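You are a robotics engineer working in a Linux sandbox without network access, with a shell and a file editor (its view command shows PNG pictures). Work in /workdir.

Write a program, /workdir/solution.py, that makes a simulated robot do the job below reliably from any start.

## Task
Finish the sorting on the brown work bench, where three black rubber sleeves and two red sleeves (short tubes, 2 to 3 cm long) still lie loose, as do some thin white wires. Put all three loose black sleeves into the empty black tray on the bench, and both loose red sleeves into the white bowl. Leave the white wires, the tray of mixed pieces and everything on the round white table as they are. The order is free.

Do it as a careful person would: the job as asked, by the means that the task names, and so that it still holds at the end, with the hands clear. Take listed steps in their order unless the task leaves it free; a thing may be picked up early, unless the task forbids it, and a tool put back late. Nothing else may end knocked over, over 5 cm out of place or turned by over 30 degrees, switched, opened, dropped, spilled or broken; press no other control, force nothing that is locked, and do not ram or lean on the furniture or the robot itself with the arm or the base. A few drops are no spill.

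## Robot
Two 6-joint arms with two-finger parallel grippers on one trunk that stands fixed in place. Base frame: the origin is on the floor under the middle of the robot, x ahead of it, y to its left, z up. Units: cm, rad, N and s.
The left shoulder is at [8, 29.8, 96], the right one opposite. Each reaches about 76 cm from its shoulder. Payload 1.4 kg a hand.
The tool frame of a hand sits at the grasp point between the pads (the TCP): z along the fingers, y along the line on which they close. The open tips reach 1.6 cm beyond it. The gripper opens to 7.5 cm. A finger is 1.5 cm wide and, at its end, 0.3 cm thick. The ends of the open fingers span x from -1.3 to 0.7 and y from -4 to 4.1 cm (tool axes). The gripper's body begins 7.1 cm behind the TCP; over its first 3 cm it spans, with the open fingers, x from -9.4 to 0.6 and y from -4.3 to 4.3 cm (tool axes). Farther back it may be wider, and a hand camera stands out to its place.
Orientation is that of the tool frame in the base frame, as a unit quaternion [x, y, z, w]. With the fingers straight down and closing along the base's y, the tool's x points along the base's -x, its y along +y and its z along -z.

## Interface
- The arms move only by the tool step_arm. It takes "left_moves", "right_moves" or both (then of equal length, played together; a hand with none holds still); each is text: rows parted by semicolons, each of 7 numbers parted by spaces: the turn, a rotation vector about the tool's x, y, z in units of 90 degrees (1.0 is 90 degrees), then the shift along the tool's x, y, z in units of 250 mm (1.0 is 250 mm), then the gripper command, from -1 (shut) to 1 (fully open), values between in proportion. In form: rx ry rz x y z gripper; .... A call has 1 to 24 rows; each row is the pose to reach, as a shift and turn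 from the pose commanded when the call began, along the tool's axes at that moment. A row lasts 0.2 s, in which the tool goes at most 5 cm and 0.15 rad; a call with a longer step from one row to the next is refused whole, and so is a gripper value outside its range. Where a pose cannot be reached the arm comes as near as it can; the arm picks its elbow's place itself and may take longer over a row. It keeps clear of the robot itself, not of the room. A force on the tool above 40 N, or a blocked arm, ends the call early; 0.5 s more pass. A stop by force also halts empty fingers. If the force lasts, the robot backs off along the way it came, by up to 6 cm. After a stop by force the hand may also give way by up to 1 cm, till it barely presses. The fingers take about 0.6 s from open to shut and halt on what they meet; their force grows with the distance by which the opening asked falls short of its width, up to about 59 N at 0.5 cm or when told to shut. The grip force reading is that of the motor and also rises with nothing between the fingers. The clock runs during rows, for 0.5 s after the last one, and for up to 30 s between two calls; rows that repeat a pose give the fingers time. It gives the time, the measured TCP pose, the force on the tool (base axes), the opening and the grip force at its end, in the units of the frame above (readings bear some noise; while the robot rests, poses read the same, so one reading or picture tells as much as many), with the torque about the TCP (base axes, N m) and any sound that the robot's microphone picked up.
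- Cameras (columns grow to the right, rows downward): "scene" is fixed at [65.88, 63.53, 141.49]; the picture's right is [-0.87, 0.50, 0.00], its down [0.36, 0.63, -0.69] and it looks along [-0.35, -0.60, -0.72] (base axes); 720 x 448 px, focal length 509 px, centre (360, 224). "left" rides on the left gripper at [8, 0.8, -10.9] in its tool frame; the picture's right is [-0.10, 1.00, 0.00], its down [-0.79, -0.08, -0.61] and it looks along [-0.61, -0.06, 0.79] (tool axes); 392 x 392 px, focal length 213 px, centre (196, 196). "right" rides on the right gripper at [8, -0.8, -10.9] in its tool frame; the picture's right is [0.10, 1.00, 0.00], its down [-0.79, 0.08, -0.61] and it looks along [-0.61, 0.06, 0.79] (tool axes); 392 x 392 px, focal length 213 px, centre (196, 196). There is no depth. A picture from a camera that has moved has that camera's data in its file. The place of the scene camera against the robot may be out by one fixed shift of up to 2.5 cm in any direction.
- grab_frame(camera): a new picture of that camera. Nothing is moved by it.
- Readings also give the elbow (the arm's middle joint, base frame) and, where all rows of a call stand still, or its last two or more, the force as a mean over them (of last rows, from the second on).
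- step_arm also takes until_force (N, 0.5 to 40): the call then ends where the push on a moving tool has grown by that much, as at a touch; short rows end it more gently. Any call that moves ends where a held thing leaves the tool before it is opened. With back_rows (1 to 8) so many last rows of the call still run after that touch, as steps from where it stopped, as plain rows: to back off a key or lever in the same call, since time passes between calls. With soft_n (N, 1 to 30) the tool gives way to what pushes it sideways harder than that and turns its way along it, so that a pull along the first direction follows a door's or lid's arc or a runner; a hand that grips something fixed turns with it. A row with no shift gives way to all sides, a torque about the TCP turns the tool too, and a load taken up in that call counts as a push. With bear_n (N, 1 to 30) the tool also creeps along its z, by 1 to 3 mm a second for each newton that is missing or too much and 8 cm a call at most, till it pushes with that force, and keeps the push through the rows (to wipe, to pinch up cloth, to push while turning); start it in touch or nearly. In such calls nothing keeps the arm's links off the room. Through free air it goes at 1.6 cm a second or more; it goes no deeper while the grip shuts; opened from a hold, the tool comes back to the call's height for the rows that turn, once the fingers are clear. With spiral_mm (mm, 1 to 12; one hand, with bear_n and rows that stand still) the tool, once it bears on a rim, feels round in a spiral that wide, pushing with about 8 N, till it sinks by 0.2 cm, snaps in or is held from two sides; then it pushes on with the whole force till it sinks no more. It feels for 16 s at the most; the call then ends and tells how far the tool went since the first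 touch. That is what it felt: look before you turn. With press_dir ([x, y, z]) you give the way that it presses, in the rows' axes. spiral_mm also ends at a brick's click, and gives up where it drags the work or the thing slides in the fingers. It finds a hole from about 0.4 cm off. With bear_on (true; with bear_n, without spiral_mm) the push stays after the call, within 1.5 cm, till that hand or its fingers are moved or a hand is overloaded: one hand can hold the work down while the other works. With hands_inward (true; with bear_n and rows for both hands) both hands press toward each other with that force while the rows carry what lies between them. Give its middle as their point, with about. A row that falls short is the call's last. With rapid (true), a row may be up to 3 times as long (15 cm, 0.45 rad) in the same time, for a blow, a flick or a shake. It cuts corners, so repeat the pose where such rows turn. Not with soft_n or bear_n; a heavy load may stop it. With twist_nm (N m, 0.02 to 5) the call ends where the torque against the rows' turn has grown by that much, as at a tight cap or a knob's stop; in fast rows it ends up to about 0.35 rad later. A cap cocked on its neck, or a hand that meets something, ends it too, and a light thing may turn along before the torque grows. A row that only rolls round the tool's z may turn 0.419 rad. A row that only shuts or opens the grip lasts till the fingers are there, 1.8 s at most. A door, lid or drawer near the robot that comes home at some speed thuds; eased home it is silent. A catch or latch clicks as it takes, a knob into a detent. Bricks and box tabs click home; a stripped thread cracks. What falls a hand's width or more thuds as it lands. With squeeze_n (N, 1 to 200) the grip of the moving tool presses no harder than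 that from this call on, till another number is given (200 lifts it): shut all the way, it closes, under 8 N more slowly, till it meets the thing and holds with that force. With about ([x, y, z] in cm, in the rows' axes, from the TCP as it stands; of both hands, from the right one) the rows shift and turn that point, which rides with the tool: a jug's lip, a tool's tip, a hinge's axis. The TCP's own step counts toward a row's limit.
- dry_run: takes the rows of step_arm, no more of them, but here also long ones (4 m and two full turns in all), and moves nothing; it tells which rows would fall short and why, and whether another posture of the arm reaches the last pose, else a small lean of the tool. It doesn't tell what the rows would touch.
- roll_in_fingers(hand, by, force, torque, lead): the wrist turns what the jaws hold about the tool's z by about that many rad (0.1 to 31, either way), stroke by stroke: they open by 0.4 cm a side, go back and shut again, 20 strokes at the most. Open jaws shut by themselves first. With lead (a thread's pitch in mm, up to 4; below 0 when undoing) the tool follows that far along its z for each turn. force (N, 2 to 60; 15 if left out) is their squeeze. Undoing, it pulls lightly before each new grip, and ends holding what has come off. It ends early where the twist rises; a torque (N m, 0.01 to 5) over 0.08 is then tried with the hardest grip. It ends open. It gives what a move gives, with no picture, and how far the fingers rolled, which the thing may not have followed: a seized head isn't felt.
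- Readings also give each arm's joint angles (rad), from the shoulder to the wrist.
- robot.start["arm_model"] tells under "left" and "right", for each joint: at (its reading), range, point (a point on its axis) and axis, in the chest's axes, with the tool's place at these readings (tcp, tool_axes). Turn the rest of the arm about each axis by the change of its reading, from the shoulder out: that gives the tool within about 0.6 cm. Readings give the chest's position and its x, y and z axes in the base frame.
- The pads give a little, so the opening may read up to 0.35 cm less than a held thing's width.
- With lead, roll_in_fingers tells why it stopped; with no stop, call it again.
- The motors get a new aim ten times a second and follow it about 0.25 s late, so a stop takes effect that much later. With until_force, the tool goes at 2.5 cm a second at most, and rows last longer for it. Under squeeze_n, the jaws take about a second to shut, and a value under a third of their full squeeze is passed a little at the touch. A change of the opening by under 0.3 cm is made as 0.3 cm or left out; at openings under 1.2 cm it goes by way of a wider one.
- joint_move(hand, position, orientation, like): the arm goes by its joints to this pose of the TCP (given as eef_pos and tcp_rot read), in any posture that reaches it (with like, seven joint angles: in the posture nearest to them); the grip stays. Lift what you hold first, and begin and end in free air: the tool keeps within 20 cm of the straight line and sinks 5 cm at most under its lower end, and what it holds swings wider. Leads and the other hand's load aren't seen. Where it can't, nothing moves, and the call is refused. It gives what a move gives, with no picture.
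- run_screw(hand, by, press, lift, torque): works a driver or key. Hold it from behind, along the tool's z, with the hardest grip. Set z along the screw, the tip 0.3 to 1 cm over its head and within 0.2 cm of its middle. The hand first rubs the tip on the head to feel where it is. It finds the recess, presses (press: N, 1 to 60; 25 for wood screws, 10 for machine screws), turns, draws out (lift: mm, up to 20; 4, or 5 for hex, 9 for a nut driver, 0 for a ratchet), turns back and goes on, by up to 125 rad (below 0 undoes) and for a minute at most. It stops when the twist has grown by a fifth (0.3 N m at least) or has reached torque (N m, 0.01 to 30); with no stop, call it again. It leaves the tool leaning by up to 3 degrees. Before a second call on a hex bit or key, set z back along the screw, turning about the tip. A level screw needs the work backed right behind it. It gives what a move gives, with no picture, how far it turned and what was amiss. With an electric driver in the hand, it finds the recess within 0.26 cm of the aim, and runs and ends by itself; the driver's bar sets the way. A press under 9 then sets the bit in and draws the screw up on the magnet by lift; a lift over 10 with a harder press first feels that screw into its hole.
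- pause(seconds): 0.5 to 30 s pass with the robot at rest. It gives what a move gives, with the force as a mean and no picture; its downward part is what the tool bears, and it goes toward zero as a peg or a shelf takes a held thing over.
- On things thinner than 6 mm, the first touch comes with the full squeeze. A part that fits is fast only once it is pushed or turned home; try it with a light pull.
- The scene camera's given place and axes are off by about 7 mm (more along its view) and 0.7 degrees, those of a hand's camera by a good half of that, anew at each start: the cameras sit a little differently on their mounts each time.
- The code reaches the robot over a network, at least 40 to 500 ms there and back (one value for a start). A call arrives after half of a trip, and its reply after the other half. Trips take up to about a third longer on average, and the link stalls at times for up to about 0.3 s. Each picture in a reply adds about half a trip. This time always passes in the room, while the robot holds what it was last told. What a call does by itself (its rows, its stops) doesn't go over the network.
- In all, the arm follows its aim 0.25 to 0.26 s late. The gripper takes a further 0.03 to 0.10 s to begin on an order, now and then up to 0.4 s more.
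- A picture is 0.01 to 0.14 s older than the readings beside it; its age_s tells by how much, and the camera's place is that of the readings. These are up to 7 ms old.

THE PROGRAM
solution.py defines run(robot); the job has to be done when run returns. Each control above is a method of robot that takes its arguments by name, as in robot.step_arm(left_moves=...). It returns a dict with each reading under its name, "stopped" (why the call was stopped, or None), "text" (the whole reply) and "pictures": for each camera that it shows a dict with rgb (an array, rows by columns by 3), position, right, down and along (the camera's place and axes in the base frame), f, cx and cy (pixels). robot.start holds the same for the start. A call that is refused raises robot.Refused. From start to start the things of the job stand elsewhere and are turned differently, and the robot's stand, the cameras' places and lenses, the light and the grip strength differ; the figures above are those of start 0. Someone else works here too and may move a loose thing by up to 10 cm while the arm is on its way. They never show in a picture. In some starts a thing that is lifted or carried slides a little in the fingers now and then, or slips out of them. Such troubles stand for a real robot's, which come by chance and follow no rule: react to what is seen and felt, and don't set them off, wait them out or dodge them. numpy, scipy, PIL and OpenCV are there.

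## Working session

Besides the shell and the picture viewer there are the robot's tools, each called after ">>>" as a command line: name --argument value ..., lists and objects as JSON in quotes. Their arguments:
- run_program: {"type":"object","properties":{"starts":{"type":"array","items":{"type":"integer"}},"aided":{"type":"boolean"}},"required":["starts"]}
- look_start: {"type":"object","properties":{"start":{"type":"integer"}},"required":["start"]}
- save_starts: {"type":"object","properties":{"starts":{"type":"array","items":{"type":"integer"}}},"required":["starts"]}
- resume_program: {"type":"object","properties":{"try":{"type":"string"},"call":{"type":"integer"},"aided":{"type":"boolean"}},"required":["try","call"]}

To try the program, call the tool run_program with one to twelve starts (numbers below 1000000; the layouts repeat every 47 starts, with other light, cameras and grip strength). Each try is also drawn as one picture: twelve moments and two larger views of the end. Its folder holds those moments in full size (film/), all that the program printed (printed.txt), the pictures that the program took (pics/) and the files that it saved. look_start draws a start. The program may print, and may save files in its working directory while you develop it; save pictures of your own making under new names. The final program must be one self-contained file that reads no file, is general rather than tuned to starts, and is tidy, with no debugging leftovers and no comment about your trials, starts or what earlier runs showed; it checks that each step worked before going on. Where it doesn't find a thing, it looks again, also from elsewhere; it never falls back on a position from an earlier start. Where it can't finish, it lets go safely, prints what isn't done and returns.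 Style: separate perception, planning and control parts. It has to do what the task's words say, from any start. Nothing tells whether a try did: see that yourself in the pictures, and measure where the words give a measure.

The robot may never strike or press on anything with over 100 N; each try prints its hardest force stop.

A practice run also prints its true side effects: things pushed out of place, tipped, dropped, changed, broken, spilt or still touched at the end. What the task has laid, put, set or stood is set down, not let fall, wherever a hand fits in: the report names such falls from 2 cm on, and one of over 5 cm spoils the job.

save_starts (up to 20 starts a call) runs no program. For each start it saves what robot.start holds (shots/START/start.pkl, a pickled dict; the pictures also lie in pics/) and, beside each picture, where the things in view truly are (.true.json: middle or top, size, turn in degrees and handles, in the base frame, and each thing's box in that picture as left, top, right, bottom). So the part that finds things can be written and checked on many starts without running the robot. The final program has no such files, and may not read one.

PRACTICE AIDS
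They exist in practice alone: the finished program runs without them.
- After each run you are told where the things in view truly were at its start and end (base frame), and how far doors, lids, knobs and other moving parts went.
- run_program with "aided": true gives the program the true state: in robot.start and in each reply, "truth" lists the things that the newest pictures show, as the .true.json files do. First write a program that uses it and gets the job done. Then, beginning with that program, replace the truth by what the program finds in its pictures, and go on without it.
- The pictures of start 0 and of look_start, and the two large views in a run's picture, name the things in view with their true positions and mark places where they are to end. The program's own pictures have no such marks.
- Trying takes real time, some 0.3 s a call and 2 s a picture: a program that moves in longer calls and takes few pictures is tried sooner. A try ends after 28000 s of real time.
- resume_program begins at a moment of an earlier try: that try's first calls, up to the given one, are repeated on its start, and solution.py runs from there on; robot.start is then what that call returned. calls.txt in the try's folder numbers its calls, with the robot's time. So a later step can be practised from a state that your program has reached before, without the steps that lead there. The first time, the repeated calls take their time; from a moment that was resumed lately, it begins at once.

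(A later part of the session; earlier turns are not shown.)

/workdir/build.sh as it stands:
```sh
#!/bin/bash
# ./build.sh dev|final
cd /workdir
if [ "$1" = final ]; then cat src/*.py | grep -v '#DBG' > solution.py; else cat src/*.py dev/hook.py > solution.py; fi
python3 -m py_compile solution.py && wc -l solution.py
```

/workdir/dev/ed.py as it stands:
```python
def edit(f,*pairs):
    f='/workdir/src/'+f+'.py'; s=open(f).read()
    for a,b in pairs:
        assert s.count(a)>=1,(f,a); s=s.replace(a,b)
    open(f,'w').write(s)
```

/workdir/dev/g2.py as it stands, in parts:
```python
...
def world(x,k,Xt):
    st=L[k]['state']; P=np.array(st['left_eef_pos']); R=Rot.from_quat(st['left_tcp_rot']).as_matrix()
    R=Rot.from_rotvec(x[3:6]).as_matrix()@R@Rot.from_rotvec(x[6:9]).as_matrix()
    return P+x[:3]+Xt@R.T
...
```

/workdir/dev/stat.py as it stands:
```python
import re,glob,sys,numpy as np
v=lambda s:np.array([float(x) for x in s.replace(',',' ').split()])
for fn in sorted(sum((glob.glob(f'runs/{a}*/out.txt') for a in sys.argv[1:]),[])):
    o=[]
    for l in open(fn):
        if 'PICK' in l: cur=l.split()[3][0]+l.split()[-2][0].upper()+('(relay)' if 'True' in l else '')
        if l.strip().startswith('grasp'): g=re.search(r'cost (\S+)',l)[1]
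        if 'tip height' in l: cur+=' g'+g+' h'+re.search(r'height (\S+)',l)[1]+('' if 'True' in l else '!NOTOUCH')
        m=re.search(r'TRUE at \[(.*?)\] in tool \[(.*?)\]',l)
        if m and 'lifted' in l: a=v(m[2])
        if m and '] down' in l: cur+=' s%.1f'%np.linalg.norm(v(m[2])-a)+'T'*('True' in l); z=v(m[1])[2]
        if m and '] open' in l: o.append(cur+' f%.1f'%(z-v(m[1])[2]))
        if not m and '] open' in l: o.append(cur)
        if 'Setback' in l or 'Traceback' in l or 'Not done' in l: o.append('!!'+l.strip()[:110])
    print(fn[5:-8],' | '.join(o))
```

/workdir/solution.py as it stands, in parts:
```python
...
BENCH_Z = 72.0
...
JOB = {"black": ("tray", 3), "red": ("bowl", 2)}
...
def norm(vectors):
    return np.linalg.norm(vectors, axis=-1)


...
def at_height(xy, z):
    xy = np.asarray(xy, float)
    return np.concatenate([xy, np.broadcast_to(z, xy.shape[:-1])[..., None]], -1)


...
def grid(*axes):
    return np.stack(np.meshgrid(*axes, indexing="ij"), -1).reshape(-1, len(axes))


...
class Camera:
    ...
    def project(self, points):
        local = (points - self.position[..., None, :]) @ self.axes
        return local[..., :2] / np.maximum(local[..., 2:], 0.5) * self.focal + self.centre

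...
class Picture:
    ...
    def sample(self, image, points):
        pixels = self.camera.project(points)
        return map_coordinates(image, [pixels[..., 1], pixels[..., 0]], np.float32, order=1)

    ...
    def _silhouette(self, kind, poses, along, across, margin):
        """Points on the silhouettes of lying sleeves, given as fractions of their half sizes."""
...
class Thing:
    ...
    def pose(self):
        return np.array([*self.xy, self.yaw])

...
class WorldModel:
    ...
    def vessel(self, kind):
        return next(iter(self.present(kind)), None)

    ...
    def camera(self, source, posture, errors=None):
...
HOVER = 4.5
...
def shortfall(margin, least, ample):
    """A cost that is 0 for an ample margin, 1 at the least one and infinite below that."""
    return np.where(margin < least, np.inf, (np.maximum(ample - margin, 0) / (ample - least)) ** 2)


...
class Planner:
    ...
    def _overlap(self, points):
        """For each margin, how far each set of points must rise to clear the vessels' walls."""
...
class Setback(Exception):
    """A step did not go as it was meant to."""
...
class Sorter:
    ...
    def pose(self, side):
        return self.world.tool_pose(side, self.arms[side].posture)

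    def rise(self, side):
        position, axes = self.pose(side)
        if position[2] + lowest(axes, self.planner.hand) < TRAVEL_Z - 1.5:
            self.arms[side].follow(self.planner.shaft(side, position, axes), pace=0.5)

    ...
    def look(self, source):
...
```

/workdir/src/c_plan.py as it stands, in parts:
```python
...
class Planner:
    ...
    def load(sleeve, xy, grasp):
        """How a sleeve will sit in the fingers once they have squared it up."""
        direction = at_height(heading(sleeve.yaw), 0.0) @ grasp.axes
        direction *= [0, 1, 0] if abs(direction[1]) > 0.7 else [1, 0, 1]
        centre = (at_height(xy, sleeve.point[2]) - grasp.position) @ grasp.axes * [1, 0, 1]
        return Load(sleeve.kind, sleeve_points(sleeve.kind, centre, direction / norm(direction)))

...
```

```bash
cd /workdir; python3 dev/stat.py 016; grep -n "INJECTED" runs/016_*/out.txt; grep -v "feel\|ease" runs/016_start55/out.txt | cut -c1-220 | awk '/INJECTED/{f=1} f' | grep -v "look" | head -150
```

```text
016_start54 !!Setback: the held thing left the tool | bR g0.1 h0.18 s0.4 f0.7 | rL g0.1 h0.02 s0.4 f0.6 | !!Setback: the held thing left the tool | rL g1.3 h-0.03 s0.2 f0.4 | bR g1.4 h0.14 s0.5 f1.1 | !!Not done: 1 black sleeve(s) not put into the tray.
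016_start55 !!Setback: the held thing left the tool | bR g0.0 h0.19 s0.6 f0.6 | bR g0.1 h-0.07 s0.4 f0.7 | !!Setback: the held thing left the tool | rL g0.1 h0.09 s0.8 f0.1 | rL g0.1 h0.13 s0.5 f0.5 | !!Setback: the sleeve is not where it was | rL g0.1 h0.44 s0.7 f1.4 | !!Setback: the fingers shut on nothing | !!Setback: the sleeve is not where it was | !!Setback: the sleeve is not where it was | !!Setback: the sleeve is not where it was | !!Setback: the sleeve is not where it was | !!Setback: the sleeve is not where it was | !!Setback: the sleeve is not where it was | !!Setback: the sleeve is not where it was | !!Not done: 1 black sleeve(s) not put into the tray.
016_start56 !!Setback: the held thing left the tool | bR g0.0 h0.13 s0.4 f0.5 | bR g0.0 h-0.01 s0.3 f0.6 | !!Setback: the held thing left the tool | rL g0.2 h0.15 s0.2 f0.3 | !!Not done: 1 black sleeve(s) not put into the tray.
016_start57 !!Setback: the held thing left the tool | bR g0.0 h0.11 s0.6 f1.9 | !!Setback: the held thing left the tool | rL g0.0 h0.04 s0.7 f1.4 | rL g0.9 h-0.07 s0.4 f1.2 | !!Not done: 1 black sleeve(s) not put into the tray.
016_start58 !!Setback: the held thing left the tool | bR g0.0 h0.35 s0.5 f0.9 | !!Setback: the held thing left the tool | rL g0.1 h0.33 s0.4 f0.3 | rL g1.7 h0.13 s0.2 f0.4 | !!Not done: 1 black sleeve(s) not put into the tray.
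016_start59 !!Setback: the held thing left the tool | rL g0.8 h-0.00 s0.3 f0.4 | !!Setback: the held thing left the tool | bR g0.2 h0.27 s1.0 f0.4 | bR g1.2 h0.00 s0.9 f1.4 | !!Not done: 1 black sleeve(s) not put into the tray.
016_start60 !!Setback: the held thing left the tool | rL g0.1 h-0.01 s0.6 f1.8 | bR g0.1 h0.26 s1.0 f3.0 | bR g0.2 h-0.17 s2.6 f3.5 | !!Setback: the held thing left the tool | !!Not done: 1 black sleeve(s) not put into the tray.
016_start61 !!Setback: the held thing left the tool | bR g0.1 h0.21 s0.3 f1.4 | bR g0.1 h0.18 s0.4 f0.8 | rL g0.0 h0.32 s0.5 f1.5 | rL g0.3 h0.06 s0.6 f1.2 | !!Not done: 1 black sleeve(s) not put into the tray.
runs/016_start54/out.txt:38:INJECTED SLIP at [70.09, -8.89, 83.78]
runs/016_start54/out.txt:152:INJECTED SLIP at [59.26, 38.33, 74.86]
runs/016_start55/out.txt:38:INJECTED SLIP at [46.66, -16.62, 84.47]
runs/016_start55/out.txt:140:INJECTED SLIP at [52.94, 27.37, 73.85]
runs/016_start56/out.txt:39:INJECTED SLIP at [62.3, -27.96, 84.17]
runs/016_start56/out.txt:149:INJECTED SLIP at [62.53, 2.43, 82.0]
runs/016_start57/out.txt:39:INJECTED SLIP at [64.5, -5.07, 84.07]
runs/016_start57/out.txt:116:INJECTED SLIP at [71.22, -8.89, 82.0]
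runs/016_start58/out.txt:42:INJECTED SLIP at [68.48, -8.2, 77.02]
runs/016_start58/out.txt:117:INJECTED SLIP at [68.03, -10.55, 82.86]
runs/016_start59/out.txt:41:INJECTED SLIP at [61.85, 18.92, 82.3]
runs/016_start59/out.txt:110:INJECTED SLIP at [65.64, 2.84, 86.19]
runs/016_start60/out.txt:42:INJECTED SLIP at [70.62, 4.64, 83.63]
runs/016_start60/out.txt:184:INJECTED SLIP at [76.09, -19.38, 86.25]
runs/016_start61/out.txt:38:INJECTED SLIP at [68.54, -14.65, 84.57]
INJECTED SLIP at [46.66, -16.62, 84.47]
Setback: the held thing left the tool
    option black [50.48 -2.13] left 0.8 4.0
    option black [50.48 -2.13] right 0.7 0.6
    option black [33.44  5.26] left 0.5 4.0
    option black [33.44  5.26] right 0.6 0.6
    option red [53.78 27.77] left 0.5 1.0
    option red [50.85 22.24] left 0.6 1.0
[62 t140] PICK black [33.44  5.26] right False
   grasp right [33.44  5.26] cost 0.6 z [ 0.  0. -1.] y [-0.09  1.    0.  ] 2.9 ERR [0.04 0.16] yaw -2
   grasp right [33.47  5.34] cost 0.1 z [ 0.  0. -1.] y [-0.12  0.99  0.  ] 2.9 ERR [0.07 0.24] yaw 0
   grasp right [33.47  5.32] cost 0.0 z [ 0.  0. -1.] y [-0.12  0.99  0.  ] 2.9 ERR [0.07 0.22] yaw 0
   touch right True tip height 0.19 off [-0.02 -0.07] r 45
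   pinch 0.85 10.4
   [81 t179] grip 0.85 10.4 TRUE at [33.4, 5.0, 72.6] in tool [-0.1  -0.18  1.13]
   [82 t182] lifted 0.85 TRUE at [33.2, 4.8, 80.9] in tool [-0.1  -0.14  1.31] [-0.15  0.    1.03]
   [92 t198] down [-0.12  0.04 -0.13] TRUE at [62.7, -9.6, 73.6] in tool [-0.16  0.12  0.82]
   [93 t199] open TRUE at [62.8, -10.1, 73.0] in tool [-0.24 -0.36  1.28]
    option black [50.42 -2.22] left 0.8 4.4
    option black [50.42 -2.22] right 0.2 0.5
    option black [ 53.11 -14.16] left 5.5 4.4
    option black [ 53.11 -14.16] right 7.5 0.5
    option red [53.78 27.71] left 0.5 1.0
    option red [50.85 22.18] left 0.6 1.0
    option red [50.85 22.18] right 7.4 7.0
[97 t204] PICK black [50.42 -2.22] right False
   grasp right [50.42 -2.22] cost 0.2 z [ 0.13 -0.05 -0.99] y [0.37 0.93 0.  ] 2.9 ERR [ 0.02 -0.02] yaw -6
   grasp right [50.5  -2.08] cost 0.1 z [ 0.13 -0.04 -0.99] y [0.26 0.96 0.  ] 2.9 ERR [0.1  0.12] yaw 1
   grasp right [50.38 -2.08] cost 0.1 z [ 0.13 -0.04 -0.99] y [0.26 0.96 0.  ] 2.9 ERR [-0.02  0.12] yaw 1
   touch right True tip height -0.07 off [ 0.02 -0.01] r 52
   pinch 0.65 46.3
   [119 t248] grip 0.65 45.9 TRUE at [50.6, -1.9, 72.6] in tool [-0.15  0.    1.07]
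   [120 t251] lifted 0.65 TRUE at [50.4, -2.0, 81.7] in tool [-0.05 -0.12  1.19] [-0.16  0.    1.12]
   [130 t266] down [ 0.05 -0.03 -0.12] TRUE at [65.9, -6.8, 73.7] in tool [-0.07  0.26  0.97]
   [131 t267] open TRUE at [65.7, -7.0, 73.0] in tool [-0.   -0.28  1.41]
    option black [ 53.18 -14.13] left 6.6 5.5
    option black [ 53.18 -14.13] right 7.6 0.7
    option red [53.79 27.78] left 0.5 1.0
    option red [50.86 22.23] left 0.6 1.0
[134 t271] PICK red [53.79 27.78] left False
   grasp left [53.79 27.78] cost 0.5 z [ 0.14 -0.02 -0.99] y [0.18 0.98 0.  ] 2.5 ERR [0.09 0.18] yaw 10
   grasp left [53.83 27.65] cost 0.1 z [ 0.13 -0.03 -0.99] y [0.25 0.97 0.  ] 2.5 ERR [0.13 0.05] yaw 6
   grasp left [53.82 27.69] cost 0.1 z [ 0.13 -0.05 -0.99] y [0.37 0.93 0.  ] 2.5 ERR [0.12 0.09] yaw -2
   touch left True tip height 0.09 off [ 0.07 -0.  ] r 48
   pinch 0.71 6.0
   [157 t323] grip 0.65 46.2 TRUE at [53.6, 27.4, 72.4] in tool [ 0.08 -0.08  1.28]
INJECTED SLIP at [52.94, 27.37, 73.85]
Setback: the held thing left the tool
   [174 t353] down [-0.02  0.13  0.58] TRUE at [39.8, 0.3, 72.5] in tool [ 0.13 -0.05  1.93]
   [175 t355] open TRUE at [39.8, 0.3, 72.4] in tool [ 0.07 -0.    1.85]
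    option black [ 53.15 -14.15] left 6.1 5.1
    option black [ 53.15 -14.15] right 7.6 1.0
    option red [50.87 22.22] left 0.3 0.6
[176 t357] PICK red [50.87 22.22] left False
   grasp left [50.87 22.22] cost 0.3 z [ 0.11 -0.08 -0.99] y [0.59 0.81 0.  ] 2.5 ERR [0.07 0.12] yaw 2
   grasp left [51.06 22.33] cost 0.1 z [ 0.1  -0.09 -0.99] y [0.67 0.74 0.  ] 2.5 ERR [0.26 0.23] yaw -4
   grasp left [50.95 22.3 ] cost 0.1 z [ 0.11 -0.09 -0.99] y [0.63 0.77 0.  ] 2.5 ERR [0.15 0.2 ] yaw -1
   touch left True tip height 0.13 off [ 0.05 -0.03] r 45
   pinch 0.65 50.5
   [197 t398] grip 0.65 50.3 TRUE at [50.8, 22.1, 72.4] in tool [-0.04 -0.08  1.34]
   [198 t401] lifted 0.65 TRUE at [50.5, 22.2, 80.9] in tool [-0.07 -0.08  1.46] [-0.13  0.    1.32]
   [208 t415] down [ 0.   -0.03 -0.12] TRUE at [64.9, 11.8, 73.7] in tool [-0.22  0.26  1.19]
   [209 t417] open TRUE at [64.8, 11.8, 73.2] in tool [-0.13  0.22  1.47]
    option black [ 53.17 -14.14] left 6.6 4.9
    option black [ 53.17 -14.14] right 7.6 1.0
[213 t422] PICK black [ 53.17 -14.14] right False
   grasp right [ 53.17 -14.14] cost 7.6 z [ 0.71 -0.09 -0.7 ] y [-0.29  0.87 -0.41] 2.9 ERR [0.07 0.06] yaw 5
   grasp right [ 52.99 -14.11] cost 5.3 z [ 0.62 -0.11 -0.77] y [-0.35  0.84 -0.41] 2.9 ERR [-0.11  0.09] yaw -2
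Setback: the sleeve is not where it was
    option black [ 53.03 -14.1 ] left 6.5 5.1
    option black [ 53.03 -14.1 ] right 8.5 0.9
    option red [39.85  0.48] left 0.4 2.3
    option red [39.85  0.48] right 0.7 9.2
[250 t493] PICK red [39.85  0.48] left False
   grasp left [39.85  0.48] cost 0.4 z [ 0.  0. -1.] y [0.85 0.53 0.  ] 2.5 ERR [0.05 0.18] yaw -1
   grasp left [39.85  0.2 ] cost 0.1 z [ 0.  0. -1.] y [0.85 0.53 0.  ] 2.5 ERR [ 0.05 -0.1 ] yaw -1
   grasp left [39.79  0.12] cost 0.1 z [ 0.  0. -1.] y [0.8 0.6 0. ] 2.5 ERR [-0.01 -0.18] yaw 4
   touch left True tip height 0.44 off [ 0.05 -0.05] r 45
   pinch 0.71 9.1
   [269 t530] grip 0.68 16.3 TRUE at [39.6, 0.1, 72.5] in tool [-0.05  0.04  1.47]
   [270 t532] lifted 0.68 TRUE at [39.4, 0.2, 80.7] in tool [-0.15 -0.1   1.51] [-0.15  0.    1.23]
   [283 t551] down [ 0.43 -0.08  0.46] TRUE at [66.7, 11.2, 74.6] in tool [-0.05 -0.06  0.84]
   [284 t553] open TRUE at [65.4, 11.7, 73.2] in tool [ 1.71 -0.02  1.08]
    option black [ 53.07 -14.17] left 6.3 4.9
    option black [ 53.07 -14.17] right 9.3 1.0
[288 t558] PICK black [ 53.07 -14.17] left False
   grasp left [ 53.07 -14.17] cost 6.3 z [ 0.32 -0.28 -0.9 ] y [ 0.44 -0.8   0.41] 2.9 ERR [-0.03  0.03] yaw 4
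   grasp left [ 53.02 -14.46] cost 5.8 z [ 0.29 -0.31 -0.9 ] y [ 0.37 -0.84  0.41] 2.9 ERR [-0.08 -0.26] yaw -1
   grasp left [ 53.13 -14.17] cost 5.7 z [ 0.3 -0.3 -0.9] y [ 0.39 -0.82  0.41] 2.9 ERR [0.03 0.03] yaw 1
   touch left True tip height 0.38 off [ 0.05 -0.08] r 64
   pinch 0.0 0.1
   [313 t601] grip 0.0 0.1 TRUE at [53.3, -14.4, 72.5] in tool [-0.56 -0.21  2.44]
Setback: the fingers shut on nothing
    option black [ 53.06 -14.23] left 8.1 5.4
    option black [ 53.06 -14.23] right 9.5 0.9
[321 t612] PICK black [ 53.06 -14.23] right False
   grasp right [ 53.06 -14.23] cost 9.5 z [ 0.71 -0.02 -0.7 ] y [-0.38  0.83 -0.41] 2.9 ERR [-0.24  0.07] yaw 6
Setback: the sleeve is not where it was
    option black [ 53.27 -14.35] left 9.1 5.6
    option black [ 53.27 -14.35] right 12.0 1.0
[352 t679] PICK black [ 53.27 -14.35] right False
   grasp right [ 53.27 -14.35] cost 12.0 z [ 0.71 -0.07 -0.7 ] y [-0.32  0.86 -0.41] 2.9 ERR [-0.03 -0.05] yaw 2
   grasp right [ 53.12 -14.32] cost 11.5 z [ 0.71 -0.06 -0.7 ] y [-0.33  0.85 -0.41] 2.9 ERR [-0.18 -0.02] yaw 3
Setback: the sleeve is not where it was
    option black [ 53.31 -14.43] left 10.6 5.3
    option black [ 53.31 -14.43] right 14.6 1.0
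[387 t760] PICK black [ 53.31 -14.43] left True
   grasp left [ 53.31 -14.43] cost 10.6 z [ 0.71 -0.07 -0.7 ] y [ 0.32 -0.86  0.41] 2.9 ERR [ 0.01 -0.13] yaw 2
Setback: the sleeve is not where it was
    option black [ 53.3 -14.4] left 13.2 5.5
    option black [ 53.3 -14.4] right 15.5 0.5
[418 t827] PICK black [ 53.3 -14.4] right False
   grasp right [ 53.3 -14.4] cost 15.5 z [ 0.69 -0.02 -0.72] y [-0.33  0.88 -0.34] 2.9 ERR [-0.  -0.1] yaw 2
   grasp right [ 53.24 -14.38] cost 15.0 z [ 0.71 -0.03 -0.7 ] y [-0.36  0.84 -0.41] 2.9 ERR [-0.06 -0.08] yaw 5
Setback: the sleeve is not where it was
    option black [ 53.25 -14.34] left 13.7 5.2
    option black [ 53.25 -14.34] right 18.1 1.0
[451 t887] PICK black [ 53.25 -14.34] left True
   grasp left [ 53.25 -14.34] cost 13.7 z [ 0.69 -0.02 -0.72] y [ 0.33 -0.88  0.34] 2.9 ERR [-0.05 -0.04] yaw 2
Setback: the sleeve is not where it was
    option black [ 53.33 -14.39] left 15.7 5.6
    option black [ 53.33 -14.39] right 19.6 0.7
[482 t947] PICK black [ 53.33 -14.39] right False
   grasp right [ 53.33 -14.39] cost 19.6 z [ 0.68 -0.15 -0.72] y [-0.16  0.93 -0.34] 2.9 ERR [ 0.03 -0.09] yaw 4
   grasp right [ 52.89 -14.76] cost 17.2 z [ 0.68  0.15 -0.72] y [-0.53  0.77 -0.34] 2.9 ERR [-0.41 -0.46] yaw 5
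Setback: the sleeve is not where it was
    option black [ 53.32 -14.52] left 17.3 5.2
    option black [ 53.32 -14.52] right 20.6 1.0
[516 t1010] PICK black [ 53.32 -14.52] left True
   grasp left [ 53.32 -14.52] cost 17.3 z [ 0.36 -0.23 -0.9 ] y [ 0.28 -0.9   0.34] 2.9 ERR [ 0.02 -0.22] yaw -0
   grasp left [ 53.06 -14.52] cost 16.2 z [ 0.27 -0.33 -0.9 ] y [ 0.32 -0.86  0.41] 2.9 ERR [-0.24 -0.22] yaw 2
Setback: the sleeve is not where it was
Not done: 1 black sleeve(s) not put into the tray.
```

View /workdir/runs/016_start55/film.png

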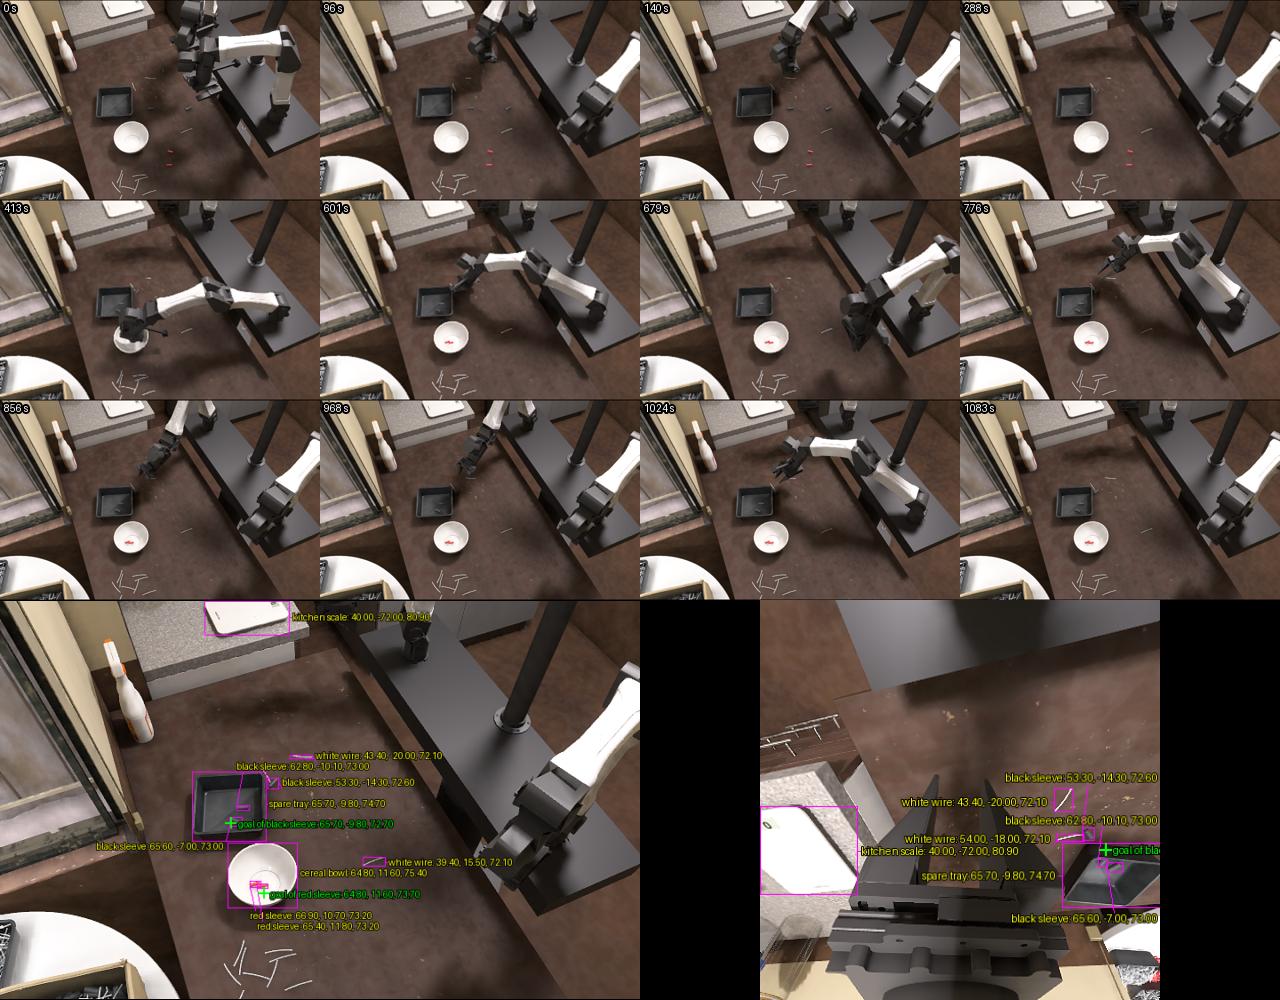

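```bash
cd /workdir; python3 - <<'EOF'
import pickle,numpy as np
L=pickle.load(open('runs/016_start55/log.pkl','rb'))
last=None
for i,(n,k,r) in enumerate(L):
    if not isinstance(r,dict): continue
    for t in r.get('truth',[]):
        if 'wire' in t['name'] and abs(t['centre'][0]-53.7)<2:
            s=(t['centre'],t['yaw'])
            if s!=last: print(i,n,r.get('clock'),t); last=s
EOF
grep -v "look\|option" runs/016_start60/out.txt | cut -c1-200 | sed -n '/h-0.17/,$p' | head -5;  grep -n "lifted\|] down\|] open\|release" runs/016_start60/out.txt | cut -c1-200
```

```text
0 start 0.0 {'name': 'white wire', 'centre': [53.4, -18.0, 72.1], 'size': [5.8, 0.5, 0.3], 'yaw': -90.0, 'tilt': 0, 'foot_top_z': [72.0, 72.3]}
55 step_arm 132.2 {'name': 'white wire', 'centre': [54.0, -18.0, 72.1], 'size': [5.8, 0.5, 0.3], 'yaw': -83.0, 'tilt': 180, 'foot_top_z': [72.0, 72.3]}
37:   [58 t144] lifted 0.64 TRUE at [47.5, 18.5, 80.8] in tool [-0.44  0.02  1.44] [-0.15  0.    1.23]
38:   release [70.76  4.38 75.25] cost 3.9 z [ 0.71 -0.28 -0.64] x [-0.6   0.24 -0.77] ERR [-0.21 -0.05] yaw 70
41:   release [70.66  5.14 75.27] cost 3.5 z [ 0.72 -0.27 -0.64] x [-0.6   0.23 -0.77] ERR [-0.17 -0.06] yaw 63
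72:   [95 t226] lifted 0.64 TRUE at [49.2, 23.7, 80.9] in tool [-0.24  0.01  1.36] [-0.15  0.    1.23]
73:   release [70.14  2.44 75.56] cost 5.5 z [ 0.7  -0.3  -0.64] x [-0.67  0.01 -0.74] ERR [-0.12 -0.05] yaw 68
75:   release [72.32  3.95 75.45] cost 5.2 z [ 0.76 -0.3  -0.57] x [-0.53  0.21 -0.82] ERR [-0.14 -0.05] yaw 54
81:   [106 t255] down [-0.03 -0.05 -0.29] TRUE at [73.0, 3.5, 75.0] in tool [-0.33 -0.11  0.75]
82:   [107 t257] open TRUE at [73.0, 4.1, 73.2] in tool [1.5  0.43 1.5 ]
108:   [133 t307] lifted 0.64 TRUE at [40.9, -19.7, 81.2] in tool [0.09 0.1  1.17] [-0.15  0.    1.03]
109:   release [ 76.4  -18.51  76.13] cost 6.6 z [ 0.81  0.13 -0.57] x [-0.57 -0.09 -0.82] ERR [-0.   -0.18] yaw 1
112:   release [ 76.4  -18.51  76.13] cost 6.3 z [ 0.81  0.13 -0.57] x [-0.57 -0.09 -0.82] ERR [-0.   -0.18] yaw 1
118:   [146 t334] down [ 0.02  0.   -0.08] TRUE at [76.7, -18.0, 76.0] in tool [-0.16  0.46  0.32]
119:   [147 t336] open TRUE at [77.9, -17.6, 73.0] in tool [1.55 0.65 3.06]
145:   [173 t382] lifted 0.68 TRUE at [57.7, -23.0, 81.5] in tool [1.68 1.2  1.92] [-0.15  0.    1.23]
146:   release [ 75.98 -14.82  76.78] cost 8.4 z [ 0.8   0.17 -0.57] x [-0.6   0.14 -0.79] ERR [ 0.22 -0.14] yaw 0
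149:   release [ 75.95 -14.85  76.78] cost 8.1 z [ 0.8   0.17 -0.57] x [-0.6   0.14 -0.79] ERR [ 0.21 -0.14] yaw 1
155:   [185 t408] down [ 0.04  0.12 -0.27] TRUE at [76.3, -14.5, 76.4] in tool [-0.07  0.18  0.35]
156:   [186 t410] open TRUE at [77.6, -15.6, 72.9] in tool [ 1.84 -1.75  3.17]
179:   [210 t452] lifted 0.78 TRUE at [50.0, -2.1, 81.6] in tool [-0.02  0.11  1.18] [-0.16  0.    1.12]
180:   release [ 76.31 -19.91  76.43] cost 8.7 z [ 0.82 -0.15 -0.55] x [-0.53  0.18 -0.83] ERR [ 0.22 -0.15] yaw 0
183:   release [ 76.37 -19.95  76.43] cost 8.4 z [ 0.82 -0.15 -0.55] x [-0.53  0.18 -0.83] ERR [ 0.22 -0.15] yaw 1
```

```bash
cd /workdir; cat > /tmp/e.py <<'EOF'
import sys; sys.path.insert(0,'dev')
from ed import edit
edit('c_plan',
('''    def _litter(self, sleeves):''','''    def hidden(self, side, positions, axes, point):
        """For each tool pose, whether a vessel may hide a point of the bench from the camera."""
        rays = positions + axes @ self.world.mounts[side].position - point
        sight = point + np.linspace(0, 8, 14)[:, None] * (rays / rays[:, 2:])[:, None]
        return self._overlap(sight)[-1] > 0

    def _litter(self, sleeves):'''),
('''            return np.array([0, 0.7, 3, 8, np.inf])[tight] + 12 * shortfall(nearest, 0, 1.5)
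''','''            blind = self.hidden(side, positions[batch] - HOVER * axes[batch, :, 2], axes[batch],
                                sleeve.point)
            return (np.array([0, 0.7, 3, 8, np.inf])[tight] + 12 * shortfall(nearest, 0, 1.5)
                    + 2 * blind)
'''),
('''                heights = self.walls[vessel.kind].take((outside * 10 + 90.5).astype(int), 1, mode="clip")
''','''                columns = (outside * 10 + 90.5).astype(int)
                heights = self.walls[vessel.kind].take(columns, 1, mode="clip")
'''),
('''        spots = at_height(grid(max(front + 3, 38) + np.arange(0, 12, 2), range(-10, 11, 2)), BENCH_Z)
''','''        spots = grid(max(front + 3, 38) + np.arange(0, 12, 2), range(-10, 11, 2), [BENCH_Z])
'''),
('''            return 2.5 * gap + 0.8 * np.minimum(roomy - gap, 2) + 0.5 * shortfall(leeway, 0.04, 0.25)
''','''            return (2.5 * gap + 0.8 * np.minimum(roomy - gap, 2)
                    + 0.5 * shortfall(leeway, 0.04, 0.25))
'''),
)
edit('e_task',
('''            seen = [(thing, place) for thing, place in self.look(side).items()
                    if thing.kind == sleeve.kind and norm(place - xy) < 2.5]
            if not seen:
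                sleeve.present = False
                self.planner.tried.append(grasp)
                raise Setback("the sleeve is not where it was")
            (sleeve, xy), looked = min(seen, key=lambda item: norm(item[1] - xy)), True
''','''            seen = [(thing, place) for thing, place in self.look(side).items()
                    if thing.kind == sleeve.kind and norm(place - xy) < 2.5]
            if not seen and not (sleeve.present and self.behind_vessel(side, sleeve)):
                sleeve.present = False
                self.planner.tried.append(grasp)
                raise Setback("the sleeve is not where it was")
            sleeve, xy = min(seen, key=lambda item: norm(item[1] - xy), default=(sleeve, xy))
            looked = True
'''),
('''    def loose(self, kind):''','''    def behind_vessel(self, side, sleeve):
        position, axes = self.pose(side)
        return self.planner.hidden(side, position[None], axes[None], sleeve.point)[0]

    def loose(self, kind):'''),
('''        self.load = self.planner.load(sleeve, xy, grasp)
''','''        self.load, sleeve.present = self.planner.load(sleeve, xy, grasp), False
'''),
('''        sleeve.present = False
        self.rise(side)
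''','''        self.rise(side)
'''),
('''            print(f"Not done: {count} {kind} sleeve(s) not put into the {JOB[kind][0]}.")
''','''            print(f"Not done: {count} {kind} sleeve(s) not set down in the {JOB[kind][0]}, "
                  f"{len(self.loose(kind))} of them seen loose on the bench.")
'''),
)
EOF
python3 /tmp/e.py; ./build.sh final; awk 'length>100{print FILENAME":"FNR": "$0}' solution.py; python3 -m pyflakes solution.py 2>&1 | head; cat dev/pl.py
```

```text
1458 solution.py
solution.py:389:             whole = self.sample(self.clear, self._silhouette(kind, pose[None], *around)).mean() > 0.9
solution.py:435:                 rims = [(points + outward * d + [0, opening / 2, 0]) * mirror for d in (reach, -reach)]
solution.py:493:     ARM_PRIOR = [0.012, 0.012, 0.022, 0.075, 0.03, 0.05] + [0.3, 0.3, 0.4, 0.08, 0.08, 0.3] + [0.008] * 3
solution.py:567:             slopes[range(len(things)), :, columns] = (camera.project(points + shift) - pixels) / step
python3.13: No module named pyflakes
# plan-only test on calibrated worlds
import sys,pickle,time,glob,os; os.environ['OMP_NUM_THREADS']='1'; sys.path.insert(0,'.')
from solution import *
np.set_printoptions(precision=2,suppress=True,linewidth=200)
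for s in map(int,sys.argv[1:]):
    class R: start=pickle.load(open(f'shots/{s}/start.pkl','rb'))
    S=Sorter(R); W=S.world; W.errors,th=pickle.load(open(f'dev/cal{s}.pkl','rb'))
    W.things=[Thing(k,xy,yaw,36+2*i,seen=seen) for i,(k,xy,yaw,seen) in enumerate(th)]; W.wire_points=lambda:np.zeros((0,3)); W.covariance=np.diag(np.r_[W.PRIOR,np.ones(2*len(th))*.2]**2)
    t=time.time(); o=[]
    for sl in W.present(*JOB):
        if sl.seen<2: continue
        c=[]
        for side in SIDES:
            q=S.planner.parking(side); g=S.planner.grasp(side,sl,sl.xy,q); r=g and S.planner.into_vessel(side,S.planner.load(sl,sl.xy,g),W.vessel(JOB[sl.kind][0]),[],q)
            if r: c.append((g.cost+r.cost,f"{sl.kind[0]}{side[0].upper()} g{g.cost:.1f}{'E'*(g.opening>3.5)} r{r.cost:.1f}/{np.degrees(np.arccos(-r.axes[2,2])):.0f}°/{(r.position+r.axes@PINCH)[2]-73.1:.1f}"))
        o.append(min(c)[1] if c else f'NONE{sl.kind}{sl.xy}')
    t1=time.time(); S.planner.viewpoint('left',q,S.cells,S.unseen/100)
    print(s,' | '.join(o),'%.1fs %.1fs'%(t1-t,time.time()-t1))
```

```bash
cd /workdir; cat > /tmp/e.py <<'EOF'
import sys; sys.path.insert(0,'dev')
from ed import edit
edit('b1_detect',
('''            whole = self.sample(self.clear, self._silhouette(kind, pose[None], *around)).mean() > 0.9
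            if (whole and quality''','''            clear = self.sample(self.clear, self._silhouette(kind, pose[None], *around))
            if (clear.mean() > 0.9 and quality'''),
('''                rims = [(points + outward * d + [0, opening / 2, 0]) * mirror for d in (reach, -reach)]
''','''                rims = [(points + outward * d + [0, opening / 2, 0]) * mirror
                        for d in (reach, -reach)]
'''))
edit('b2_world',
('''    ARM_PRIOR = [0.012, 0.012, 0.022, 0.075, 0.03, 0.05] + [0.3, 0.3, 0.4, 0.08, 0.08, 0.3] + [0.008] * 3
''','''    JOINT_PRIOR = [0.012, 0.012, 0.022, 0.075, 0.03, 0.05]
    ARM_PRIOR = JOINT_PRIOR + [0.3, 0.3, 0.4] + [0.08, 0.08, 0.3] + [0.008] * 3
'''),
('''            slopes[range(len(things)), :, columns] = (camera.project(points + shift) - pixels) / step
''','''            moved = camera.project(points + shift)
            slopes[range(len(things)), :, columns] = (moved - pixels) / step
'''))
EOF
python3 /tmp/e.py; ./build.sh final; awk 'length>100{print FILENAME":"FNR": "$0}' solution.py
python3 - <<'EOF'
import ast,re,collections
s=open('/workdir/solution.py').read(); t=ast.parse(s)
words=collections.Counter(re.findall(r'\w+',s))
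for n in ast.walk(t):
    if isinstance(n,(ast.FunctionDef,ast.ClassDef)) and words[n.name]<2: print('unused def',n.name)
    if isinstance(n,ast.Name) and isinstance(n.ctx,ast.Store) and words[n.id]<2: print('unused',n.id)
    if isinstance(n,ast.FunctionDef):
        st={x.id for x in ast.walk(n) if isinstance(x,ast.Name) and isinstance(x.ctx,ast.Store)}|{a.arg for a in n.args.args}
        ld={x.id for x in ast.walk(n) if isinstance(x,ast.Name) and isinstance(x.ctx,ast.Load)}
        if st-ld-{'_'}: print(n.name,st-ld-{'_'})
    if isinstance(n,(ast.Import,ast.ImportFrom)):
        for a in n.names:
            if words[a.asname or a.name]<2: print('import',a.name)
EOF
```

```text
1461 solution.py
```

>>> run_program --starts '[20,21,22,23,24,25,26,27,28,29]'

```text
start 20: the program ran to its end; ended at 453 s after 272 calls; force stops 0; side effects: none; picture: runs/017_start20/film.png
truly, at the start (base frame, cm): black sleeve middle [54.5, 24.2, 72.6], turned -51.0 degrees; spare tray middle [75.1, -3.3, 74.7], turned -49.0 degrees; black sleeve middle [55.2, 13.0, 72.6], turned -114.0 degrees; black sleeve middle [51.6, -2.5, 72.6], turned 6.0 degrees; red sleeve middle [43.1, 20.9, 72.4], turned 157.0 degrees; cereal bowl middle [68.4, 33.6, 75.4], turned 55.0 degrees; red sleeve middle [53.9, 44.7, 72.4], turned 62.0 degrees; white wire middle [49.0, 19.0, 72.1], turned 0.0 degrees; white wire middle [53.0, -16.5, 72.1], turned -30.0 degrees
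truly, at the end (base frame, cm): black sleeve middle [70.2, -3.5, 73.0], turned -56.0 degrees; spare tray middle [74.7, -3.5, 74.7], turned -47.0 degrees; black sleeve middle [72.2, -2.4, 73.0], turned -157.0 degrees; black sleeve middle [73.1, -3.6, 73.0], turned 38.0 degrees; red sleeve middle [68.1, 33.6, 73.2], turned -176.0 degrees; cereal bowl middle [68.4, 33.6, 75.4], turned 55.0 degrees; white wire middle [49.0, 19.0, 72.1], turned 0.0 degrees; white wire middle [53.0, -16.5, 72.1], turned -30.0 degrees
Done: the black sleeves are in the tray and the red ones in the bowl.

start 21: the program ran to its end; ended at 501 s after 300 calls; force stops 0; side effects: none; picture: runs/017_start21/film.png
truly, at the start (base frame, cm): black sleeve middle [51.5, 3.9, 72.6], turned -121.0 degrees; spare tray middle [69.9, -5.1, 74.7], turned 58.0 degrees; black sleeve middle [48.4, -14.4, 72.6], turned -73.0 degrees; black sleeve middle [38.1, -13.9, 72.6], turned 171.0 degrees; red sleeve middle [38.7, 21.9, 72.4], turned -69.0 degrees; cereal bowl middle [63.0, 28.5, 75.4], turned 33.0 degrees; red sleeve middle [48.5, 25.4, 72.4], turned -106.0 degrees; white wire middle [44.0, 15.4, 72.1], turned 0.0 degrees; white wire middle [48.0, -20.1, 72.1], turned -30.0 degrees; white wire middle [58.0, -18.1, 72.1], turned -90.0 degrees
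truly, at the end (base frame, cm): black sleeve middle [73.3, -5.1, 73.0], turned -111.0 degrees; spare tray middle [69.9, -5.1, 74.7], turned 58.0 degrees; black sleeve middle [69.3, -6.7, 73.0], turned -113.0 degrees; black sleeve middle [69.2, -1.5, 73.0], turned 154.0 degrees; red sleeve middle [63.9, 30.5, 73.2], turned -87.0 degrees; cereal bowl middle [63.0, 28.5, 75.4], turned 33.0 degrees; red sleeve middle [63.0, 28.5, 73.2], turned -43.0 degrees; white wire middle [44.0, 15.4, 72.1], turned 0.0 degrees; white wire middle [48.0, -20.1, 72.1], turned -30.0 degrees
Setback: the sleeve is not where it was
Setback: the sleeve is not where it was
Setback: the sleeve is not where it was
Done: the black sleeves are in the tray and the red ones in the bowl.

start 22: the program ran to its end; ended at 493 s after 296 calls; force stops 1, the hardest at 40 N; side effects: none; picture: runs/017_start22/film.png
truly, at the start (base frame, cm): black sleeve middle [45.9, 1.1, 72.6], turned 90.0 degrees; spare tray middle [66.3, -3.2, 74.7], turned -107.0 degrees; black sleeve middle [38.5, 4.4, 72.6], turned 27.0 degrees; black sleeve middle [44.9, -12.2, 72.6], turned -126.0 degrees; red sleeve middle [41.6, 36.2, 72.4], turned -25.0 degrees; cereal bowl middle [67.7, 20.4, 75.4], turned 92.0 degrees; red sleeve middle [42.9, 26.0, 72.4], turned -134.0 degrees; white wire middle [44.0, 16.6, 72.1], turned 0.0 degrees; white wire middle [48.0, -18.9, 72.1], turned -30.0 degrees
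truly, at the end (base frame, cm): black sleeve middle [67.2, -6.0, 73.0], turned 67.0 degrees; spare tray middle [66.3, -3.2, 74.7], turned -107.0 degrees; black sleeve middle [68.2, -0.1, 73.0], turned -23.0 degrees; black sleeve middle [64.9, -1.0, 73.0], turned 157.0 degrees; red sleeve middle [66.9, 19.8, 73.2], turned 10.0 degrees; cereal bowl middle [67.7, 20.4, 75.4], turned 92.0 degrees; red sleeve middle [68.8, 20.8, 73.2], turned 172.0 degrees; white wire middle [44.0, 16.6, 72.1], turned 0.0 degrees; white wire middle [48.0, -18.9, 72.1], turned -30.0 degrees
Setback: stopped in row 2 (right hand): the force on the tool passed its limit at 40 N (the readings are from after the stop); the commanded pose is now the measured one
Done: the black sleeves are in the tray and the red ones in the bowl.

start 23: the program ran to its end; ended at 483 s after 243 calls; force stops 0; side effects: none; picture: runs/017_start23/film.png
truly, at the start (base frame, cm): black sleeve middle [50.5, -14.6, 72.6], turned 85.0 degrees; spare tray middle [70.9, -14.7, 74.7], turned -103.0 degrees; black sleeve middle [57.0, -12.1, 72.6], turned 80.0 degrees; black sleeve middle [48.2, -7.5, 72.6], turned -144.0 degrees; red sleeve middle [55.3, 10.4, 72.4], turned 58.0 degrees; cereal bowl middle [72.1, 4.9, 75.4], turned -86.0 degrees; red sleeve middle [53.2, 22.9, 72.4], turned -8.0 degrees; white wire middle [51.2, 5.5, 72.1], turned 0.0 degrees; white wire middle [55.2, -30.0, 72.1], turned -30.0 degrees
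truly, at the end (base frame, cm): black sleeve middle [69.9, -15.3, 73.0], turned 160.0 degrees; spare tray middle [71.1, -14.5, 74.7], turned -103.0 degrees; black sleeve middle [73.7, -14.1, 73.0], turned 89.0 degrees; black sleeve middle [73.7, -18.0, 73.0], turned -97.0 degrees; red sleeve middle [73.7, 3.7, 73.2], turned 159.0 degrees; cereal bowl middle [72.1, 4.9, 75.4], turned -86.0 degrees; red sleeve middle [72.2, 5.3, 73.2], turned -11.0 degrees; white wire middle [55.2, -30.0, 72.1], turned -30.0 degrees
Done: the black sleeves are in the tray and the red ones in the bowl.

start 24: the program ran to its end; ended at 438 s after 234 calls; force stops 0; side effects: none; picture: runs/017_start24/film.png
truly, at the start (base frame, cm): black sleeve middle [44.8, 2.6, 72.6], turned -54.0 degrees; spare tray middle [70.0, -4.3, 74.7], turned 70.0 degrees; black sleeve middle [48.8, -6.0, 72.6], turned 54.0 degrees; black sleeve middle [47.6, -16.8, 72.6], turned -36.0 degrees; red sleeve middle [41.7, 31.4, 72.4], turned -51.0 degrees; cereal bowl middle [72.5, 17.2, 75.4], turned -154.0 degrees; red sleeve middle [47.4, 22.8, 72.4], turned 134.0 degrees; white wire middle [44.0, 12.6, 72.1], turned 0.0 degrees; white wire middle [48.0, -22.9, 72.1], turned -30.0 degrees; white wire middle [58.0, -20.9, 72.1], turned -90.0 degrees
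truly, at the end (base frame, cm): black sleeve middle [71.3, -4.1, 73.0], turned -160.0 degrees; spare tray middle [70.0, -4.2, 74.7], turned 71.0 degrees; black sleeve middle [72.1, -7.1, 73.0], turned 61.0 degrees; black sleeve middle [71.2, -0.1, 73.0], turned -22.0 degrees; cereal bowl middle [72.5, 17.2, 75.4], turned -154.0 degrees; white wire middle [48.0, -22.9, 72.1], turned -30.0 degrees; white wire middle [44.0, 12.6, 72.1], turned 0.0 degrees
Done: the black sleeves are in the tray and the red ones in the bowl.

start 25: the program ran to its end; ended at 452 s after 237 calls; force stops 0; side effects: none; picture: runs/017_start25/film.png
truly, at the start (base frame, cm): black sleeve middle [40.6, -24.4, 72.6], turned -61.0 degrees; spare tray middle [60.9, -30.9, 74.7], turned -8.0 degrees; black sleeve middle [33.3, -28.8, 72.6], turned 17.0 degrees; black sleeve middle [43.8, -34.5, 72.6], turned 45.0 degrees; red sleeve middle [46.8, 7.3, 72.4], turned 88.0 degrees; cereal bowl middle [64.1, -8.0, 75.4], turned -11.0 degrees; red sleeve middle [51.4, 5.5, 72.4], turned 180.0 degrees; white wire middle [39.0, -13.3, 72.1], turned 0.0 degrees; white wire middle [43.0, -48.8, 72.1], turned -30.0 degrees; white wire middle [53.0, -46.8, 72.1], turned -90.0 degrees
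truly, at the end (base frame, cm): black sleeve middle [58.1, -27.8, 73.0], turned -98.0 degrees; spare tray middle [60.6, -30.8, 74.7], turned -8.0 degrees; black sleeve middle [57.5, -33.5, 73.0], turned 11.0 degrees; black sleeve middle [60.0, -31.8, 73.0], turned 67.0 degrees; red sleeve middle [64.9, -8.0, 73.2], turned 21.0 degrees; cereal bowl middle [64.1, -8.0, 75.4], turned -11.0 degrees; red sleeve middle [63.3, -7.1, 73.2], turned -173.0 degrees; white wire middle [43.0, -48.8, 72.1], turned -30.0 degrees; white wire middle [39.0, -13.3, 72.1], turned 0.0 degrees; white wire middle [53.0, -46.8, 72.1], turned -90.0 degrees
Done: the black sleeves are in the tray and the red ones in the bowl.

start 26: the program ran to its end; ended at 441 s after 240 calls; force stops 0; side effects: none; picture: runs/017_start26/film.png
truly, at the start (base frame, cm): black sleeve middle [38.4, 4.9, 72.6], turned 60.0 degrees; spare tray middle [64.1, -23.6, 74.7], turned 95.0 degrees; black sleeve middle [46.8, -27.4, 72.6], turned -44.0 degrees; black sleeve middle [50.6, -15.3, 72.6], turned -2.0 degrees; red sleeve middle [33.7, 8.2, 72.4], turned 1.0 degrees; cereal bowl middle [57.2, 11.8, 75.4], turned -118.0 degrees; red sleeve middle [43.3, 13.6, 72.4], turned -97.0 degrees; white wire middle [43.0, -33.6, 72.1], turned -30.0 degrees; white wire middle [39.0, 1.9, 72.1], turned 0.0 degrees
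truly, at the end (base frame, cm): black sleeve middle [61.5, -22.5, 73.0], turned 24.0 degrees; spare tray middle [64.0, -24.1, 74.7], turned 96.0 degrees; black sleeve middle [61.4, -27.9, 73.0], turned -12.0 degrees; black sleeve middle [63.2, -20.4, 73.0], turned -28.0 degrees; red sleeve middle [57.5, 12.1, 73.2], turned 40.0 degrees; cereal bowl middle [57.2, 11.8, 75.4], turned -118.0 degrees; red sleeve middle [59.1, 13.7, 73.2], turned -58.0 degrees; white wire middle [43.0, -33.6, 72.1], turned -30.0 degrees; white wire middle [53.0, -31.6, 72.1], turned -90.0 degrees
Done: the black sleeves are in the tray and the red ones in the bowl.

start 27: the program ran to its end; ended at 467 s after 243 calls; force stops 0; side effects: none; picture: runs/017_start27/film.png
truly, at the start (base frame, cm): black sleeve middle [49.2, -23.1, 72.6], turned 69.0 degrees; spare tray middle [64.6, -32.2, 74.7], turned 4.0 degrees; black sleeve middle [45.5, -14.8, 72.6], turned 158.0 degrees; black sleeve middle [38.0, -33.7, 72.6], turned 69.0 degrees; red sleeve middle [58.8, -0.2, 72.4], turned 26.0 degrees; cereal bowl middle [67.7, -13.2, 75.4], turned 88.0 degrees; red sleeve middle [39.7, 6.1, 72.4], turned 137.0 degrees; white wire middle [44.0, -11.8, 72.1], turned 0.0 degrees; white wire middle [48.0, -47.3, 72.1], turned -30.0 degrees
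truly, at the end (base frame, cm): black sleeve middle [63.8, -35.7, 73.0], turned 65.0 degrees; spare tray middle [64.6, -32.2, 74.7], turned 4.0 degrees; black sleeve middle [61.1, -29.4, 73.0], turned 164.0 degrees; black sleeve middle [61.8, -31.5, 73.0], turned 37.0 degrees; red sleeve middle [76.2, -15.4, 73.2], turned 42.0 degrees; cereal bowl middle [73.9, -15.1, 75.4], turned 89.0 degrees; red sleeve middle [75.1, -14.5, 73.2], turned 15.0 degrees; white wire middle [48.0, -47.3, 72.1], turned -30.0 degrees; white wire middle [44.0, -11.8, 72.1], turned 0.0 degrees
Done: the black sleeves are in the tray and the red ones in the bowl.

start 28: the program ran to its end; ended at 529 s after 250 calls; force stops 0; side effects: none; picture: runs/017_start28/film.png
truly, at the start (base frame, cm): black sleeve middle [44.3, -5.4, 72.6], turned -37.0 degrees; spare tray middle [67.6, -27.1, 74.7], turned 176.0 degrees; black sleeve middle [43.0, -30.1, 72.6], turned 95.0 degrees; black sleeve middle [53.9, -39.8, 72.6], turned 174.0 degrees; red sleeve middle [44.9, -11.4, 72.4], turned -64.0 degrees; cereal bowl middle [66.9, -2.9, 75.4], turned -66.0 degrees; red sleeve middle [45.4, 9.8, 72.4], turned -2.0 degrees; white wire middle [49.0, -8.8, 72.1], turned 0.0 degrees; white wire middle [53.0, -44.3, 72.1], turned -30.0 degrees
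truly, at the end (base frame, cm): black sleeve middle [68.3, -29.4, 73.0], turned -111.0 degrees; spare tray middle [67.2, -26.9, 74.7], turned 176.0 degrees; black sleeve middle [66.3, -22.8, 73.0], turned 7.0 degrees; black sleeve middle [65.9, -26.6, 73.0], turned -161.0 degrees; red sleeve middle [68.4, -1.2, 73.2], turned 179.0 degrees; cereal bowl middle [66.9, -2.9, 75.4], turned -66.0 degrees; red sleeve middle [69.1, -2.4, 73.2], turned 24.0 degrees; white wire middle [53.0, -44.3, 72.1], turned -30.0 degrees; white wire middle [49.0, -8.8, 72.1], turned 0.0 degrees
Done: the black sleeves are in the tray and the red ones in the bowl.

start 29: the program ran to its end; ended at 460 s after 243 calls; force stops 0; side effects: none; picture: runs/017_start29/film.png
truly, at the start (base frame, cm): black sleeve middle [43.0, 16.1, 72.6], turned -163.0 degrees; spare tray middle [72.2, 8.2, 74.7], turned 151.0 degrees; black sleeve middle [42.3, 10.9, 72.6], turned 118.0 degrees; black sleeve middle [47.5, -0.3, 72.6], turned 88.0 degrees; red sleeve middle [38.7, 36.4, 72.4], turned 70.0 degrees; cereal bowl middle [58.8, 32.2, 75.4], turned -168.0 degrees; red sleeve middle [54.1, 44.0, 72.4], turned -123.0 degrees; white wire middle [44.0, 25.5, 72.1], turned 0.0 degrees; white wire middle [48.0, -10.0, 72.1], turned -30.0 degrees; white wire middle [58.0, -8.0, 72.1], turned -90.0 degrees
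truly, at the end (base frame, cm): black sleeve middle [72.4, 5.9, 73.0], turned 156.0 degrees; spare tray middle [72.2, 8.2, 74.7], turned 151.0 degrees; black sleeve middle [73.5, 10.7, 73.0], turned 136.0 degrees; black sleeve middle [69.6, 5.6, 73.0], turned 157.0 degrees; red sleeve middle [58.0, 32.2, 73.2], turned 57.0 degrees; cereal bowl middle [58.8, 32.2, 75.4], turned -168.0 degrees; red sleeve middle [60.8, 32.3, 73.2], turned -162.0 degrees; white wire middle [44.0, 25.5, 72.1], turned 0.0 degrees; white wire middle [48.0, -10.0, 72.1], turned -30.0 degrees
Done: the black sleeves are in the tray and the red ones in the bowl.
```

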